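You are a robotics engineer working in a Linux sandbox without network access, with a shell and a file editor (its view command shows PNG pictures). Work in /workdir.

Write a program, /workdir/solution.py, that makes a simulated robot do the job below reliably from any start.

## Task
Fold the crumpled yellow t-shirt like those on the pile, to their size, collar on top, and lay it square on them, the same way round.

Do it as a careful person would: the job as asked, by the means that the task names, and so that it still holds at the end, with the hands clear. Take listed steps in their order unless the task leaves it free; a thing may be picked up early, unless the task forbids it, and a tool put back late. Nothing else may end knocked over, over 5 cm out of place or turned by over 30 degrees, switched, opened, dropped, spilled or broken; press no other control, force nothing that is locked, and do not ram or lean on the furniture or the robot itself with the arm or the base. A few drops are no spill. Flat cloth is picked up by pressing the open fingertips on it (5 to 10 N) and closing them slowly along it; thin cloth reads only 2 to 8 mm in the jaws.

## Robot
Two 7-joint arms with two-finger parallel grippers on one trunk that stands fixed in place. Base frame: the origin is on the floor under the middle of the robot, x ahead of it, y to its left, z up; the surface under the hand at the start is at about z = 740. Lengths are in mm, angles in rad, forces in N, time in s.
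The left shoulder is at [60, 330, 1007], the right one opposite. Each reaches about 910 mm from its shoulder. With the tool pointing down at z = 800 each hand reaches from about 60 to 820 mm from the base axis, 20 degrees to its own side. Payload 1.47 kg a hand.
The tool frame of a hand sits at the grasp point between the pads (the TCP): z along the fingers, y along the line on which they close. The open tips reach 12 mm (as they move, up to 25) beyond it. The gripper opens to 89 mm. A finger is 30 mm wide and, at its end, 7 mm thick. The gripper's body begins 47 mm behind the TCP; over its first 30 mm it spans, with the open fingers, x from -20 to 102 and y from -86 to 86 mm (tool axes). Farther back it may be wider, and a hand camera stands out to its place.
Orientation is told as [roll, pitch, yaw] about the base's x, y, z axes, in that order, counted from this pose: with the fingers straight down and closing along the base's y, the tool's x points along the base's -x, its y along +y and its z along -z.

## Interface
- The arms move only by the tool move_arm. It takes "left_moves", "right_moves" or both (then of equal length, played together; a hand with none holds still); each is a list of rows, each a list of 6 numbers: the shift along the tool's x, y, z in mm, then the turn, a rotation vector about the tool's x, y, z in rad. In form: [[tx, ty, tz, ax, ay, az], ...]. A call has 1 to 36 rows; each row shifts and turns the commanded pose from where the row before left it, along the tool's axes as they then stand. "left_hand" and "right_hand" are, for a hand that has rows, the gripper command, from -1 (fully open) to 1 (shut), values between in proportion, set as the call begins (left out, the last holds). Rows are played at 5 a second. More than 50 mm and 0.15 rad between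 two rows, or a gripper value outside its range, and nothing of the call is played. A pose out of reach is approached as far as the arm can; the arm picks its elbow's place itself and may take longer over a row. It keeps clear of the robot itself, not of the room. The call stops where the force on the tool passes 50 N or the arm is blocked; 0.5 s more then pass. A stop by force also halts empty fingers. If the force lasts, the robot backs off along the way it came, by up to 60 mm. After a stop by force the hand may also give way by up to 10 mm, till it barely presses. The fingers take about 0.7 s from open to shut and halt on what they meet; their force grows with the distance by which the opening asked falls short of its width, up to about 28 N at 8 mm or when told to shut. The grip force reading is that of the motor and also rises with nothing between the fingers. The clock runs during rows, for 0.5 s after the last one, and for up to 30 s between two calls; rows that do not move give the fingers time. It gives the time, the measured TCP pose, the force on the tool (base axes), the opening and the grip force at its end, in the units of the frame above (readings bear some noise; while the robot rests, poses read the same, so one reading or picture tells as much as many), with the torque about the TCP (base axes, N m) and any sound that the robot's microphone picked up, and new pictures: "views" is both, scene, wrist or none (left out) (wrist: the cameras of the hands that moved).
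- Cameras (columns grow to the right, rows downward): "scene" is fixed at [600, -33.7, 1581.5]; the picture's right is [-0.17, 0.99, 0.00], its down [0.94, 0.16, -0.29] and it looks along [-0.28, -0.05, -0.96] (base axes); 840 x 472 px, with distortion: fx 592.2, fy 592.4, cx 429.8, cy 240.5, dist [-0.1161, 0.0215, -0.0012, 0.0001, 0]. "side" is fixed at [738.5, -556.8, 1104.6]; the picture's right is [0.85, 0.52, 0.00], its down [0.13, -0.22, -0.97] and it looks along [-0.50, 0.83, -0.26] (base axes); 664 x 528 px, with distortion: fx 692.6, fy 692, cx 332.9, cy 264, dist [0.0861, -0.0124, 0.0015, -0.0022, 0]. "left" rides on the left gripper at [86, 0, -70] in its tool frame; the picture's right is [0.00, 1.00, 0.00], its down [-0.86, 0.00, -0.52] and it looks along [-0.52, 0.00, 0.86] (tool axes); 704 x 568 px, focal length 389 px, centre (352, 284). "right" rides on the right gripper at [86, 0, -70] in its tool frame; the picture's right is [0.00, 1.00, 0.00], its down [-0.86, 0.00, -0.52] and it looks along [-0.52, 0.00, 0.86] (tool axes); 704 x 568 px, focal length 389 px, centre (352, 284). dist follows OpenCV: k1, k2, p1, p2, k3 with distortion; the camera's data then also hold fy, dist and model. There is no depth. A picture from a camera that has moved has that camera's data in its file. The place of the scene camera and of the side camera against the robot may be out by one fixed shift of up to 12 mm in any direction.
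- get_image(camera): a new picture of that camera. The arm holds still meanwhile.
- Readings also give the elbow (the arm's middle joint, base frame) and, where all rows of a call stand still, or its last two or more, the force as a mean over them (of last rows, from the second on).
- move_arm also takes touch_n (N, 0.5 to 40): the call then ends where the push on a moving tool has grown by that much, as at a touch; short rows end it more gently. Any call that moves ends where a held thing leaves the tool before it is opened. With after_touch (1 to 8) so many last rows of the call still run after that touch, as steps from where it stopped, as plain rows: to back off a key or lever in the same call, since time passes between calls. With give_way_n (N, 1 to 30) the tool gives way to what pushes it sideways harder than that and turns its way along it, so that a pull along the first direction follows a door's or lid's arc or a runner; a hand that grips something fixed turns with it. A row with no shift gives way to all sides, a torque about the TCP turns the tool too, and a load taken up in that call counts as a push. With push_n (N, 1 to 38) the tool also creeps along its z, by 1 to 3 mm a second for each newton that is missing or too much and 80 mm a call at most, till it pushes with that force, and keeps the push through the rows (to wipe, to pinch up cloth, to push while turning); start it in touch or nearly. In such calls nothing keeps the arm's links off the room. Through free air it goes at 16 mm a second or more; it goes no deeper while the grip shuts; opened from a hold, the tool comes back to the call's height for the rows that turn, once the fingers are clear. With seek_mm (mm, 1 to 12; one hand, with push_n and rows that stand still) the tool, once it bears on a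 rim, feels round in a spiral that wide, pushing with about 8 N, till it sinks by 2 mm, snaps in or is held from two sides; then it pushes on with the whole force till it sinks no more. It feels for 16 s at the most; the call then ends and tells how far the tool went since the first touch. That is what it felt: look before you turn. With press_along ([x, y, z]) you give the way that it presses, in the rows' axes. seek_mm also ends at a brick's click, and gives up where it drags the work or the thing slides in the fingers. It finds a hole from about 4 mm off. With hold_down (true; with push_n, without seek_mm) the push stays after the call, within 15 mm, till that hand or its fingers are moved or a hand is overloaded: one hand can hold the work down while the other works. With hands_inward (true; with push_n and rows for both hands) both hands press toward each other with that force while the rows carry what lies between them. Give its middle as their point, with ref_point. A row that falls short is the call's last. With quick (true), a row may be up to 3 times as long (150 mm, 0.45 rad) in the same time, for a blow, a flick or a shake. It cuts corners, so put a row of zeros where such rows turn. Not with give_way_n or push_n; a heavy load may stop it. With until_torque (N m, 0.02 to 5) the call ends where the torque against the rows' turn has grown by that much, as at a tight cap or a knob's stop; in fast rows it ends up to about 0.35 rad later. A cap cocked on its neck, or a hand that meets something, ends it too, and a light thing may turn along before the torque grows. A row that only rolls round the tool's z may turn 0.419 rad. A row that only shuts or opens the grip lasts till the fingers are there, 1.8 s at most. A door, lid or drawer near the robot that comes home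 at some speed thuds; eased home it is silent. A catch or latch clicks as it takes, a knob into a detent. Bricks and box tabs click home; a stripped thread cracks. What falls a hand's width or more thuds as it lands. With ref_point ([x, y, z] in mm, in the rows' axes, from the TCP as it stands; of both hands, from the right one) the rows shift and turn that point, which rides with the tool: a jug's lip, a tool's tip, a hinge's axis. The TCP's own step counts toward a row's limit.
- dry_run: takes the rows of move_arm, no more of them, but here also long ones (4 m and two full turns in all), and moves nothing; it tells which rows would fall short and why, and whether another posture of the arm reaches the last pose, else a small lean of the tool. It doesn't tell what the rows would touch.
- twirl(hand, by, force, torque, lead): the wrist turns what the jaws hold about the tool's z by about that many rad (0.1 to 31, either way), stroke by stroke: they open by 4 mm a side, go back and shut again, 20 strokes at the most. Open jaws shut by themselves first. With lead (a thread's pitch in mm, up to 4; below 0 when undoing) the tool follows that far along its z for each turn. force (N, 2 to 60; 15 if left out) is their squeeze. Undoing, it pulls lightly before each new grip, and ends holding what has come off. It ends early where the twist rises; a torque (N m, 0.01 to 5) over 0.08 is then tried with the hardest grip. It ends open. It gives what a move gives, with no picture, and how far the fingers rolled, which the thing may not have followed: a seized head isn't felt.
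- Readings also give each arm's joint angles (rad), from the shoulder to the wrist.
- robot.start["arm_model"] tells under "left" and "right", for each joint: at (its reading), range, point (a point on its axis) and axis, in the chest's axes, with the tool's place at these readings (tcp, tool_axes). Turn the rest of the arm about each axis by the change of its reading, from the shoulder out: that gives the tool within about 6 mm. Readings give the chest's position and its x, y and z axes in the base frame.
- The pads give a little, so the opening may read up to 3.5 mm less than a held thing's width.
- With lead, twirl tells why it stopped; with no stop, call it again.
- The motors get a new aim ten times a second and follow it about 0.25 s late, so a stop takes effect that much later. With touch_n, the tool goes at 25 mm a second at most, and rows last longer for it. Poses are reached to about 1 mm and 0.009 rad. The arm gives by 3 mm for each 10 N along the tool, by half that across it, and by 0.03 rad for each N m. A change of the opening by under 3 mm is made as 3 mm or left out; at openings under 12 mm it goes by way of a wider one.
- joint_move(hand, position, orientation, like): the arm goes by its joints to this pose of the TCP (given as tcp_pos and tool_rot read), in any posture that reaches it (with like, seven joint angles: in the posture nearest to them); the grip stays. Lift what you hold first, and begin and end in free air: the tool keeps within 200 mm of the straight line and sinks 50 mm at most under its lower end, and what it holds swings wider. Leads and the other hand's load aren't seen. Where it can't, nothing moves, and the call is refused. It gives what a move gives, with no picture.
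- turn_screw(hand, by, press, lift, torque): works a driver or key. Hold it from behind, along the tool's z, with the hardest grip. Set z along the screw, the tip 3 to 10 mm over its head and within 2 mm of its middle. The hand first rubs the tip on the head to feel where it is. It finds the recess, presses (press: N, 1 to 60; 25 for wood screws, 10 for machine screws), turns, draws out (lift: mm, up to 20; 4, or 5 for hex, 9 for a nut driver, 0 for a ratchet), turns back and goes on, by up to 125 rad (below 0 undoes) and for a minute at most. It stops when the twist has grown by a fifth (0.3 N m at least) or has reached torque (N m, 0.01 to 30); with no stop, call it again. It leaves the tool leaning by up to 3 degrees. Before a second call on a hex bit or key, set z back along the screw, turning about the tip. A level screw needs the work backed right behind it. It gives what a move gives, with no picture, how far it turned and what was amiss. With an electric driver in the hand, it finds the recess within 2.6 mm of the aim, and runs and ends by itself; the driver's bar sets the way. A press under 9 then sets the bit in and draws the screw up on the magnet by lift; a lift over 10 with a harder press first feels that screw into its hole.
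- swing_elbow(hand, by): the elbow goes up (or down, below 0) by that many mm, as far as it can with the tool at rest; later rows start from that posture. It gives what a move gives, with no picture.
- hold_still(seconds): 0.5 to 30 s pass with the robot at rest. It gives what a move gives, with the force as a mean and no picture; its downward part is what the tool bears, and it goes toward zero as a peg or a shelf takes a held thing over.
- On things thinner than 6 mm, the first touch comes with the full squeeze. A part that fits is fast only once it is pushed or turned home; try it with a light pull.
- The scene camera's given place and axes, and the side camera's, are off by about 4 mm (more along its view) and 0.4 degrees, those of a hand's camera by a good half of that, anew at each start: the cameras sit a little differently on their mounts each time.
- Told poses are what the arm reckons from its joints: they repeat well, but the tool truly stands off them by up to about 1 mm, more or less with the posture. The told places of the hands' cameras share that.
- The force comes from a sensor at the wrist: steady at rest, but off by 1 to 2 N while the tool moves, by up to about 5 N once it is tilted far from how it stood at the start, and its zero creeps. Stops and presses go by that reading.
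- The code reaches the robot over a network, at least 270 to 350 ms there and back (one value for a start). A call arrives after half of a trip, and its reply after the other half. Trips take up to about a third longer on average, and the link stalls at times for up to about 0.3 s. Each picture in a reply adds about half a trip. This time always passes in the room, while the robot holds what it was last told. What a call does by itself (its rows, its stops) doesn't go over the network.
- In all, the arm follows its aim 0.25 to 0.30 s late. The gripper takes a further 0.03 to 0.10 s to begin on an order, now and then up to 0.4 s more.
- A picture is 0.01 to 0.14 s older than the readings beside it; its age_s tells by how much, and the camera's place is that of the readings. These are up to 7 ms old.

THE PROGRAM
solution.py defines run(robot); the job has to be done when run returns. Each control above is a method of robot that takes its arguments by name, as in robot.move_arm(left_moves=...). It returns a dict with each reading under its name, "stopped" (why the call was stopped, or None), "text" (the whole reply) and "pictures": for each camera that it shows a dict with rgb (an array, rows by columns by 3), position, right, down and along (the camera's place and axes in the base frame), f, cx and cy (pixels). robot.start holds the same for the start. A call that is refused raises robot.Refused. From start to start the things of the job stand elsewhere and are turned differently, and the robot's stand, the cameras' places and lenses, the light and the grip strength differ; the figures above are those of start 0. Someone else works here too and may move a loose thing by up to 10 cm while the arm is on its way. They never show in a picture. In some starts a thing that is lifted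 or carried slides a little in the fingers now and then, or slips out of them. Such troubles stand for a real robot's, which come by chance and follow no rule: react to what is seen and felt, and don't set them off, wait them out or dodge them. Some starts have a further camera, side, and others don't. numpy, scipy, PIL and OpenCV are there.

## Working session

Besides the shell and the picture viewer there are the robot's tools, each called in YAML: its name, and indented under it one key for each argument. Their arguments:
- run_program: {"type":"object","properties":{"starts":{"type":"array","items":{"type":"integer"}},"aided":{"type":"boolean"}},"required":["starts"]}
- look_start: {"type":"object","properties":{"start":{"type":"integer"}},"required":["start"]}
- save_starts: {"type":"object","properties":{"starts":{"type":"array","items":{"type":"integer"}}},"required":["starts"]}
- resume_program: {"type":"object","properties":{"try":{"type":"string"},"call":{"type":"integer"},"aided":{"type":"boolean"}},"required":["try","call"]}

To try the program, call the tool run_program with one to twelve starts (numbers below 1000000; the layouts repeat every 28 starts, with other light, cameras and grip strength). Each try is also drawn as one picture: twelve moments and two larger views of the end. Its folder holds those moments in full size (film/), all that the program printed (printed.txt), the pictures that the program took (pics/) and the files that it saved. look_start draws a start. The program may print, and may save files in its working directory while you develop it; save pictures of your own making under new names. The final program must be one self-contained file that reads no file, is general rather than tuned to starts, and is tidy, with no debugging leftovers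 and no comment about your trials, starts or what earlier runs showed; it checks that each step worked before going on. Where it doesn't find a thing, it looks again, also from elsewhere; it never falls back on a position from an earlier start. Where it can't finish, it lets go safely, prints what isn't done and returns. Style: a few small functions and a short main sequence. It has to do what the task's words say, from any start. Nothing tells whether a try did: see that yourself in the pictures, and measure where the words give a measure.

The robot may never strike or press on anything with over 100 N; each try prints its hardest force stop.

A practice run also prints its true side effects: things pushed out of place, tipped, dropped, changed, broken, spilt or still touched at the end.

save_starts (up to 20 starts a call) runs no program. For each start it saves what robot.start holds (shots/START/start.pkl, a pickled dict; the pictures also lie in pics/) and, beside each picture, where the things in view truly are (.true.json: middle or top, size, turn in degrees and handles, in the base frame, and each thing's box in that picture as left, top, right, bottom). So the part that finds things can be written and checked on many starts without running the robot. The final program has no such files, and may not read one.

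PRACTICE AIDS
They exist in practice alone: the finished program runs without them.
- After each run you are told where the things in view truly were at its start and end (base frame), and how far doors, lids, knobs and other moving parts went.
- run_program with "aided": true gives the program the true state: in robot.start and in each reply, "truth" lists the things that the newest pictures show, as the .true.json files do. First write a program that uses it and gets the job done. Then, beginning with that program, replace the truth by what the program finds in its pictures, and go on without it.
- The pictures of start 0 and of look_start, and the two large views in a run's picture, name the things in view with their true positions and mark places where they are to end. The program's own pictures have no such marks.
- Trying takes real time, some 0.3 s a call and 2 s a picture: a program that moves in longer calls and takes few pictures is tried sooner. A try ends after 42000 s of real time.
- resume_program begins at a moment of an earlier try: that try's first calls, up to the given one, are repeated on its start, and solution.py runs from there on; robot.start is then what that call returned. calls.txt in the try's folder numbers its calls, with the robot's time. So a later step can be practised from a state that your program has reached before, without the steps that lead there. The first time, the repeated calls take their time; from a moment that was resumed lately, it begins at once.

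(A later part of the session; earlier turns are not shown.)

View /tmp/a.png

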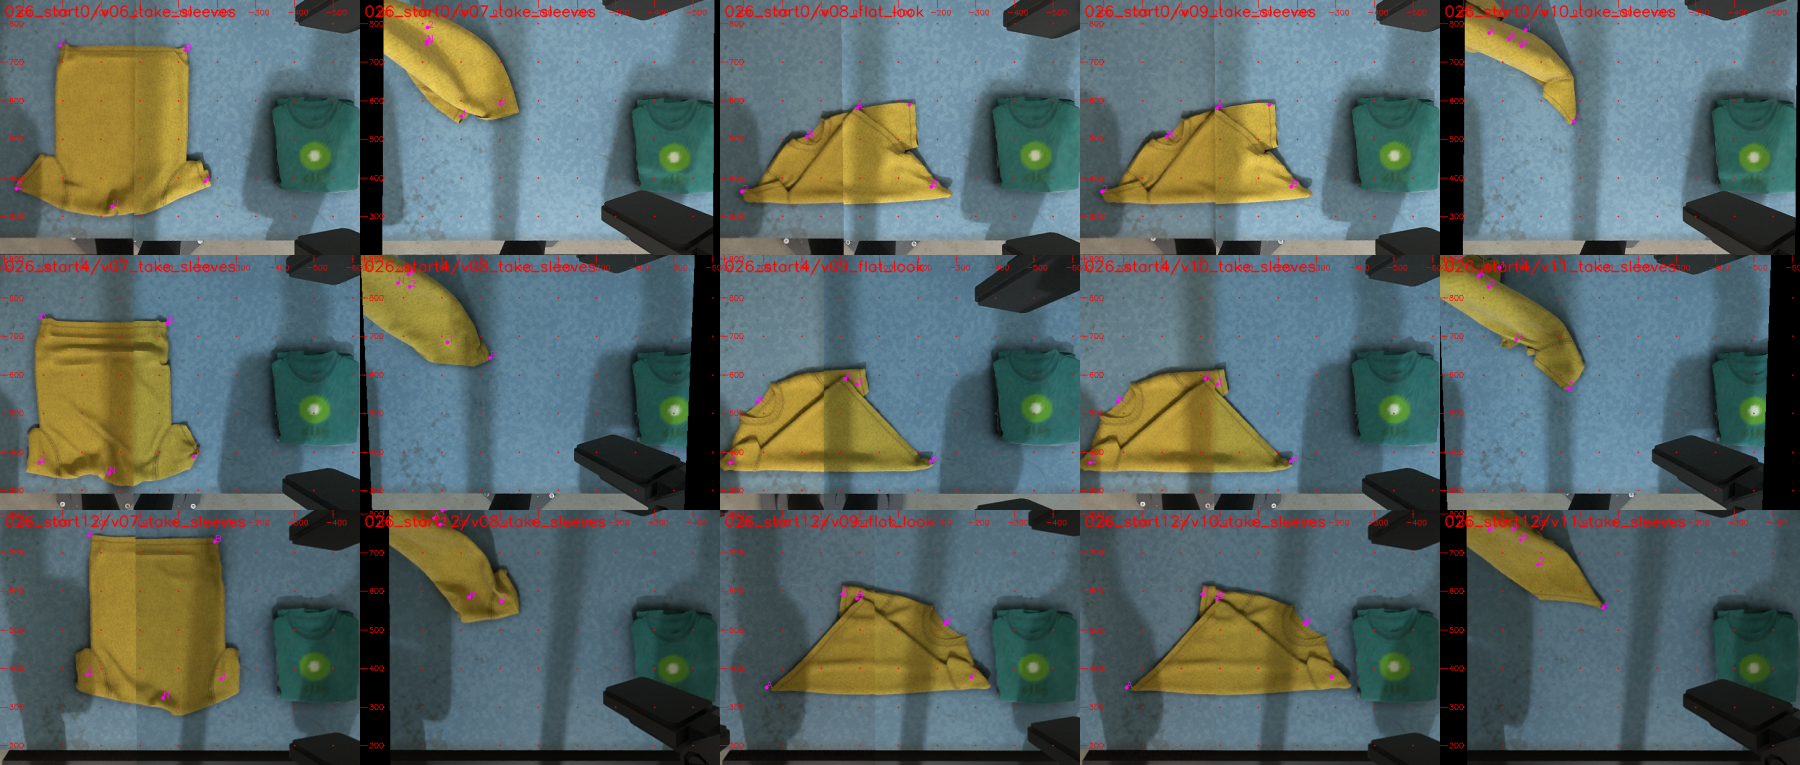

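```bash
cd /workdir && wc -l dev/main.py dev/var.py dev/harness.py && cat dev/mk2.sh
```

```text
  663 dev/main.py
   50 dev/var.py
   64 dev/harness.py
  777 total
#!/bin/bash
# mk2.sh final | mk2.sh real | mk2.sh ghost   (variants in dev/var.py)
cd /workdir
if [ "$1" = final ]; then grep -v '#DEV$' dev/main.py > solution.py
else cat dev/main.py dev/harness.py dev/var.py > solution.py; [ "$1" = ghost ] && echo "GHOST = True" >> solution.py; fi
python3 -m py_compile solution.py && echo built
```

```bash
cd /workdir && sed -n 1,420p dev/main.py
```

```text
"""Folds the crumpled t-shirt and lays it on the pile.

The shirt is hung by its sleeves and laid out back up, lifted by the hem till the collar falls
open, folded at both sides and in half, and then carried by that fold onto the pile, which turns
it collar up. A hand's pose is [x, y, z of the fingertips, heading, lean, roll]: the fingers
close across the heading, lean points them along it and roll to its left.
"""
import cv2
import numpy as np
from scipy import ndimage, optimize
from scipy.spatial.transform import Rotation

PI = np.pi
HANDS = ("left", "right")
SIDE = {"left": 1, "right": -1}
FLIP = np.diag([1.0, -1.0, -1.0])
TABLE = 740.0
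PILE_HEIGHT = 41.0
FINGERTIP = 25.0
CELL = 2.0
GRID = np.float32(np.stack(np.meshgrid(np.arange(100, 1160, CELL), np.arange(-900, 900, CELL), indexing="ij"), -1))
LENGTH, HALF_WIDTH, HALF_FOLDED = 475, 169, 108
# The path on which hanging cloth is laid down taut: share of the way left, share of the height.
LAY = np.array([(1.0, 1.04), (0.79, 0.93), (0.54, 0.70), (0.29, 0.38), (0.10, 0.11)])


class Setback(Exception):
    """A step didn't work."""


class Crosswise(Setback):
    """The hands didn't have the sleeves, or each had the other's."""


# ---- Geometry

def unit(angle):
    return np.array([np.cos(angle), np.sin(angle)])


def bearing(vector):
    return float(np.arctan2(vector[1], vector[0]))


def nearest(angle, to, period=2 * PI):
    return angle + period * np.round((to - angle) / period)


def place(frame, points):
    """Points given in a frame (x, y, turn) on the table, in the base frame."""
    return np.asarray(points, float) @ np.array([unit(frame[2]), unit(frame[2] + PI / 2)]) + frame[:2]


def within(frame, points):
    """The reverse of place."""
    return (points - frame[:2]) @ np.array([unit(frame[2]), unit(frame[2] + PI / 2)]).T


def pose(xy, height, heading=0.0, lean=0.0, roll=0.0):
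    return np.array([*xy, TABLE + height, heading, lean, roll], float)


def shifted(p, xy=(0, 0), up=0.0, tilt=(0, 0)):
    """The pose moved, and its fingers tilted towards a direction on the table."""
    return p + [*xy, up, 0, unit(p[3]) @ tilt, unit(p[3] + PI / 2) @ tilt]


def turned(p, by):
    """The pose with another heading, the fingers pointing as before."""
    return np.array([*p[:3], p[3] + by, *within(np.array([0, 0, by]), p[4:])])


def tool(p):
    """The TCP and the tool's axes."""
    axes = Rotation.from_euler("ZXY", [p[3], p[5], -p[4]]).as_matrix() @ FLIP
    return p[:3] - FINGERTIP * axes[:, 2], axes


def attitude(axes):
    heading, roll, pitch = Rotation.from_matrix(axes @ FLIP).as_euler("ZXY")
    return heading, -pitch, roll


def outward(hand, xy):
    return bearing([xy[0] - 60, xy[1] - 330 * SIDE[hand]])


def spare_reach(hand, p):
    """How far the arm is from being stretched out or cramped."""
    tcp, axes = tool(p)
    wrist = tcp - 247 * axes[:, 2] - [60, 330 * SIDE[hand], 1007]
    along = wrist @ axes[:, 2]
    return min(649 - np.hypot(along, np.linalg.norm(wrist - along * axes[:, 2]) - 76), np.hypot(*wrist[:2]) - 190)


def reachable(hand, p, free=(4, 5)):
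    """The pose, tilted just so far that the arm is neither stretched nor cramped."""
    p, margin = p.copy(), np.clip(0.25 * (p[2] - TABLE) - 4, 10, 32)
    p[3] = np.clip(p[3], outward(hand, p) - 2.85, outward(hand, p) + 2.85)
    for _ in range(40):
        now = spare_reach(hand, p)
        if now > margin - 0.5:
            break
        slope = np.array([100 * (spare_reach(hand, p + 0.01 * np.eye(6)[i]) - now) * (i in free) for i in range(6)])
        size = np.linalg.norm(slope)
        if size < 25:
            break
        p += min((margin - now) / size, 0.05) * slope / size
    return p


def pinch_pose(hand, xy, heading, lean=0.0):
    """Both fingertips on the table; far out, the hand turns a little so that leaning gains reach."""
    towards = nearest(outward(hand, xy), heading) - heading
    for give in np.arange(0, 0.65, 0.1):
        p = reachable(hand, pose(xy, 8, heading + np.clip(towards, -give, give), lean), free=(4,))
        if spare_reach(hand, p) > 9 and p[4] < max(lean, 0.5) + give + 0.01:
            break
    return shifted(p, up=15 * abs(np.sin(p[4])))


def view_pose(hand, target, apart, lean):
    """The hand's camera high over the table, looking at it from the hand's own side."""
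    aim = np.array([target[0], target[1] + SIDE[hand] * apart, TABLE])
    for k in np.arange(0, 1, 0.04):
        camera = (1 - k) * (aim + [0, 0, 590]) + k * np.array([400, SIDE[hand] * 250, 1200])
        axes = Rotation.align_vectors([aim - camera], [[0, 0, -1]])[0].as_matrix() @ tool(pose((0, 0), 0, -SIDE[hand] * PI / 2, lean))[1]
        p = np.array([*(camera - axes @ [86, 0, -70 - FINGERTIP]), *attitude(axes)])
        if spare_reach(hand, p) > 25:
            break
    return p


def subdivide(paths, steps, turn):
    """Paths (hands x stations x 6) with stations put in, so that no row is too long."""
    stations, limits = [paths[:, 0]], []
    for a, b, step in zip(paths.swapaxes(0, 1), paths.swapaxes(0, 1)[1:], steps):
        swing = max(Rotation.from_matrix(tool(p)[1].T @ tool(q)[1]).magnitude() for p, q in zip(a, b))
        swing = max(swing, np.linalg.norm((b - a)[:, 3:], axis=1).max())
        way = np.linalg.norm((b - a)[:, :3], axis=1).max() + FINGERTIP * np.linalg.norm((b - a)[:, 4:], axis=1).max()
        n = int(np.ceil(max(way / step, swing / turn, 0.5)))
        stations += list(np.linspace(a, b, n + 1)[1:])
        limits += [step] * n
    return np.stack(stations, 1), np.array(limits)


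def rows(path):
    frames = [tool(p) for p in path]
    return [[*map(float, a.T @ (q - p)), *map(float, Rotation.from_matrix(a.T @ b).as_rotvec())]
            for (p, a), (q, b) in zip(frames, frames[1:])]


# ---- The arms

class Arms:
    def __init__(self, robot):
        self.robot, self.read, self.at, self.holding = robot, dict(robot.start), {}, set()
        for hand in HANDS:
            self.sync(hand)

    def sync(self, hand):
        axes = Rotation.from_euler("xyz", self.read[hand + "_tool_rot"]).as_matrix() @ np.diag([-1.0, 1.0, -1.0])
        tip = self.read[hand + "_tcp_pos"] + FINGERTIP * axes[:, 2]
        heading, lean, roll = attitude(axes)
        wound = outward(hand, tip) + SIDE[hand] * self.read[hand + "_joint angles"][6]
        self.at[hand] = np.array([*tip, nearest(heading, wound), lean, roll])

    def move(self, goals, step=48, rest=0, opening=None, **options):
        """Takes each hand through its pose or poses, and checks that it still has what it held."""
        paths = np.array([[self.at[hand], *np.atleast_2d(goal)] for hand, goal in goals.items()])
        paths, steps = subdivide(paths, [step] * (paths.shape[1] - 1), 0.125)
        paths = np.array([[p if np.allclose(p, path[0]) else reachable(hand, p) for p in path] for hand, path in zip(goals, paths)])
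        paths = subdivide(paths, np.minimum(1.25 * steps, 49.5), 0.148)[0]
        paths = np.concatenate([paths] + [paths[:, -1:]] * rest, 1)
        if opening is not None:
            options.update({hand + "_hand": 1 - 2 * opening / 89 for hand in goals})
        for first in range(0, paths.shape[1] - 1, 36):
            parts = dict(zip(goals, paths[:, first:first + 37]))
            reply = self.robot.move_arm(**{hand + "_moves": rows(part) for hand, part in parts.items()}, **options)
            self.read.update(reply)
            off = {hand: np.linalg.norm(tool(part[-1])[0] - reply[hand + "_tcp_pos"]) for hand, part in parts.items()}
            for hand, part in parts.items():
                self.at[hand] = part[-1]
                if reply["stopped"] or "push_n" in options or off[hand] > 6:
                    self.sync(hand)
            note(self, reply, goals)  #DEV
            if GHOST: self.holding = set()  #DEV
            if any(reply[hand + "_opening"] < 0.5 for hand in self.holding):
                raise Setback("the shirt slipped from the fingers")
            if reply["stopped"] or max(off.values()) > 15:
                return False
        return True

    def stay(self, hands, count, **options):
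        self.move({hand: self.at[hand] for hand in hands}, rest=count - 1, **options)

    def twisted(self, hand):
        joints = self.read[hand + "_joint angles"]
        return abs(joints[2]) > 1.2 or abs(joints[4]) > 1.6 or abs(joints[0] + SIDE[hand] * outward(hand, self.at[hand])) > 1.1

    def unwind(self, hand, p):
        """Goes to the pose by the joints, elbow up."""
        p = reachable(hand, p)
        (tcp, axes), out = tool(p), outward(hand, p)
        try:
            self.read.update(self.robot.joint_move(
                hand=hand, position=tcp.tolist(), like=[-SIDE[hand] * out, 0.2, 0, 1.5, 0, 1.3, float(SIDE[hand] * (p[3] - out))],
                orientation=Rotation.from_matrix(axes @ np.diag([-1.0, 1.0, -1.0])).as_euler("xyz").tolist()))
        except self.robot.Refused:
            log('      ! unwind refused')  #DEV
            return
        self.sync(hand)
        note(self, self.read, [hand], False)  #DEV

    def go(self, poses, **options):
        """Moves empty hands through the air; an arm that twists itself up or falls short goes by its joints."""
        for hand in filter(self.twisted, poses):
            self.unwind(hand, poses[hand])
        arrived = self.move(poses, **options)
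        astray = [hand for hand in poses if self.twisted(hand) or not arrived]
        for hand in astray:
            self.unwind(hand, poses[hand])
        if astray:
            self.move(poses)

    def pinch(self, poses, width, push=6):
        """Presses the open fingertips on the cloth and shuts them; a hand that missed tries wider."""
        for attempt in range(2):
            self.go({hand: shifted(p, up=30 if attempt else 80) for hand, p in poses.items()}, opening=width + 12 * attempt)
            self.move(poses)
            if GHOST: return  #DEV
            for _ in range(3):
                self.stay(poses, 3, push_n=push)
                if all(self.read[hand + "_ft_force"][2] > 0.5 * push for hand in poses):
                    break
            self.stay(poses, 1, push_n=push, opening=0)
            self.holding |= {hand for hand in poses if self.read[hand + "_opening"] > 1}
            poses = {hand: p for hand, p in poses.items() if hand not in self.holding}
            if not poses:
                return
            log('      ! missed', list(poses))  #DEV
        raise Setback("the fingers didn't catch the cloth")

    def release(self, hands, width=30, stroke=None):
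        """Opens the fingers and draws them out, stroking the cloth's edge flat if asked."""
        self.holding -= set(hands)
        self.stay(hands, 1, opening=width)
        out = {hand: shifted(self.at[hand], stroke, 8) if stroke is not None else
               self.at[hand] - [*(45 * tool(self.at[hand])[1][:, 2]), 0, 0, 0] for hand in hands}
        self.move({hand: [p, shifted(p, up=60)] for hand, p in out.items()})

    def look(self, target, hands=HANDS, apart=150, lean=0.33):
        self.go({hand: view_pose(hand, target, apart, lean) for hand in hands}, opening=89)
        if GHOST: return []  #DEV
        pictures = [self.robot.get_image(camera=hand)["pictures"][hand] for hand in hands]
        keep(self, pictures)  #DEV
        return pictures


class Hold:
    """Both hands on one taut line of the cloth, moved as one."""

    def __init__(self, arms, slack=0.0):
        left, right = arms.at["left"][:2], arms.at["right"][:2]
        self.arms, self.middle, self.width = arms, (left + right) / 2, np.linalg.norm(left - right) - slack
        self.turn = nearest(bearing(left - right) - PI / 2, 0)
        self.grips = {hand: arms.at[hand][3:5] - (self.turn, 0) for hand in HANDS}

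    def station(self, hand, middle, height, turn=0.0, tilt=0.0):
        heading, lean = self.grips[hand]
        p = pose(middle + SIDE[hand] * self.width / 2 * unit(turn + PI / 2), height, turn + heading, lean)
        return shifted(p, tilt=tilt * unit(turn))

    def carry(self, stations, **options):
        self.arms.move({hand: [self.station(hand, *s) for s in stations] for hand in HANDS}, **options)


# ---- Seeing

def colours(picture, height):
    """What lies where on a level plane, by its colour."""
    ray = np.dstack([GRID, np.full(GRID.shape[:2], TABLE + height)]) - picture["position"]
    depth = np.maximum(ray @ picture["along"], 1)
    column, row = (np.float32(picture[c] + picture["f"] * (ray @ picture[axis]) / depth) for c, axis in (("cx", "right"), ("cy", "down")))
    rgb = cv2.remap(cv2.GaussianBlur(picture["rgb"], (0, 0), 0.7), column, row, cv2.INTER_LINEAR)
    r, g, b = np.moveaxis(np.log(np.float32(rgb) + 6), -1, 0)
    tint, seen, mat = np.dstack([(r + g) / 2 - b, g - r]), rgb.max(-1) > 20, (-0.19, 0.23)
    for spread in (0.25, 0.15, 0.1):
        alike = seen & (np.linalg.norm(tint - mat, axis=-1) < spread)
        mat = np.median(tint[alike], 0) if alike.any() else mat
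    warm, green = np.moveaxis(tint - mat, -1, 0)
    printed = (warm > 0.64) & (green > -0.08)
    return {"shirt": (warm > 0.68) & (green < -0.18) | printed, "print": printed,
            "pile": (green > 0.19) & (green / 2 + warm > -0.05) & (warm < 0.45), "mat": seen & (warm < 0.15) & (np.abs(green) < 0.14)}


def patch(pictures, kind, height, region=True):
    """The largest patch of one kind that no picture shows to be something lower."""
    if GHOST: return ghost_mask(kind)  #DEV
    views = [colours(picture, height) for picture in pictures]
    lower = {"shirt": ("mat", "pile"), "pile": ("mat",)}.get(kind, ())
    mask = np.any([v[kind] for v in views], 0) & ~np.any([v[other] for v in views for other in lower], 0) & region
    mask = cv2.morphologyEx(cv2.medianBlur(np.uint8(mask), 3), cv2.MORPH_CLOSE, np.ones((3, 3), np.uint8))
    contours = cv2.findContours(mask, cv2.RETR_EXTERNAL, cv2.CHAIN_APPROX_NONE)[0]
    filled = np.zeros_like(mask)
    if contours:
        cv2.drawContours(filled, [max(contours, key=cv2.contourArea)], 0, 1, -1)
    if filled.sum() * CELL ** 2 < 8000:
        raise Setback(f"the {kind} isn't to be seen")
    return filled > 0


def tip(points, score, inset=18):
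    """Where to pinch the point of the outline that scores highest, and the way it points."""
    end = points[np.argmax(score)]
    way = bearing(end - points[np.linalg.norm(points - end, axis=1) < 55].mean(0))
    return end - inset * unit(way), way


def trace(corners, step):
    corners = np.asarray(corners, float)
    return np.vstack([np.linspace(a, b, max(1, round(np.linalg.norm(b - a) / step)), endpoint=False) for a, b in zip(corners, corners[1:])])


def match(mask, edge, inner, about):
    """The frame, turned about so, in which a piece of the pattern lies on the outline, and each point's miss."""
    depth = CELL * (cv2.distanceTransform(np.uint8(mask), cv2.DIST_L2, 5) - cv2.distanceTransform(np.uint8(~mask), cv2.DIST_L2, 5))

    def miss(points, order=1):
        return ndimage.map_coordinates(depth, np.moveaxis((points - GRID[0, 0]) / CELL, -1, 0), order=order, mode="nearest")

    rim, tries = GRID[mask & ~ndimage.binary_erosion(mask)][::3], []
    for turn in about + np.radians(np.arange(-30, 31, 3)):
        turned = place([0, 0, turn], np.vstack([edge, inner]))
        for k in (len(edge) // 4, 3 * len(edge) // 4):
            off = miss(rim[:, None] + (turned - turned[k]), 0)
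            cost = np.minimum(np.abs(off[:, :len(edge)]), 20).mean(1) + 20 * (off[:, len(edge):] < 0).mean(1)
            tries.append((cost.min(), *(rim[cost.argmin()] - turned[k]), turn))
    best = min((optimize.least_squares(lambda f: miss(place(f, edge)), t[1:], loss="cauchy", f_scale=3, x_scale=[1, 1, 0.005])
                for t in sorted(tries)[:6]), key=lambda fit: fit.cost)
    return best.x, np.minimum(np.abs(best.fun), 30)


def find_body(mask, about, first=320, sides=(1, -1)):
    """The shirt's frame, from the hem and the open sides below first, and how far the outline misses."""
    edge = np.vstack([trace([(first, HALF_WIDTH), (LENGTH, HALF_WIDTH), (LENGTH, 0)], 12) * [1, side] for side in sides])
    frame, miss = match(mask, edge, [(u, side * v) for u in (260, 420) for v in (-60, 120) for side in sides], about)
    log('body', frame, miss.mean())  #DEV
    return frame, miss.mean()


def reach_across(mask, body, side, first, last):
    """How far the cloth reaches to one side of the shirt's middle, between first and last along it."""
    along, across = within(body, GRID[mask]).T
    return np.max(side * across[(along > first) & (along < last)], initial=0)


def centre_line(mask, frame, first, last):
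    """The frame moved onto the middle of a strip, and the strip's edges from first to last."""
    inside, along = within(frame, GRID[mask]), np.linspace(first, last, 7)
    cuts = [inside[np.abs(inside[:, 0] - u) < 8, 1] for u in along]
    if not all(map(len, cuts)):
        raise Setback("the folds didn't come out as they should")
    edges = np.array([(cut.max(), cut.min()) for cut in cuts])
    log('edges', edges.T.round())  #DEV
    slope, offset = np.polyfit(along, edges.mean(1), 1)
    return np.array([*place(frame, (0, offset)), frame[2] + slope]), edges - (offset + slope * along)[:, None]


def find_pile(pictures):
    middle, size, angle = cv2.minAreaRect(GRID[patch(pictures, "pile", PILE_HEIGHT - 6)])
    log('pile', np.array(middle), np.array(size), angle)  #DEV
    if min(size) < 170 or max(size) > 280:
        raise Setback("the pile isn't to be seen whole")
    return np.array([*middle, nearest(np.radians(angle), 0, PI / 2)])


class Room:
    """Where the pile is, and where there is room on the mat."""

    def __init__(self, arms):
        expect('heap')  #DEV
        self.arms, self.slid = arms, 0.0
        try:
            across = GRID[patch([arms.robot.start["pictures"][hand] for hand in HANDS], "shirt", 20)][:, 1].mean()
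        except Setback:
            across = 0
        self.pile, mat = self.search(lambda pictures: (find_pile(pictures), patch(pictures, "mat", 0)), (520, across - 100))
        (self.near, right), (_, self.left) = np.percentile(GRID[mat], [0.3, 99.7], 0)
        self.clear = GRID[..., 1] > right - 30
        middle = np.clip(45, self.pile[1] + 400, self.left - 290)
        self.collar = np.array([max(self.near - 28, 270 - 0.3 * max(middle - 100, 0)), middle])
        log('room', self.near, self.left, self.collar)  #DEV

    def search(self, find, target, **view):
        """What find makes of new pictures of the target; where it fails, it gets some from other places."""
        for shift in (0, -180, 180):
            try:
                return find(self.arms.look(np.add(target, (0, shift)), **view))
            except Setback as why:
                log('      ! search', why)  #DEV
                failure = why
        raise failure

    def shirt(self, target, height=4, **view):
        return self.search(lambda pictures: patch(pictures, "shirt", height, self.clear), target, **view)

    def find_pile(self, target):
        self.pile = self.search(find_pile, target, hands=["right"], apart=0)


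# ---- The steps

def take_sleeves(arms, room, leftward):
    """Hangs the shirt by an outermost tip, trails it on the table and pinches the tail's right end."""
    expect('heap')  #DEV
    points = GRID[room.shirt((room.near + 290, room.pile[1] + 450))]
    xy, way = tip(points, np.linalg.norm(points - points.mean(0), axis=1) + leftward * points[:, 1])
    across = np.clip(-130, room.pile[1] + 290, room.left - 440)
    start, drag = np.array([max(room.near + 80, 320, 230 - 0.7 * across), across]), 0.6
```

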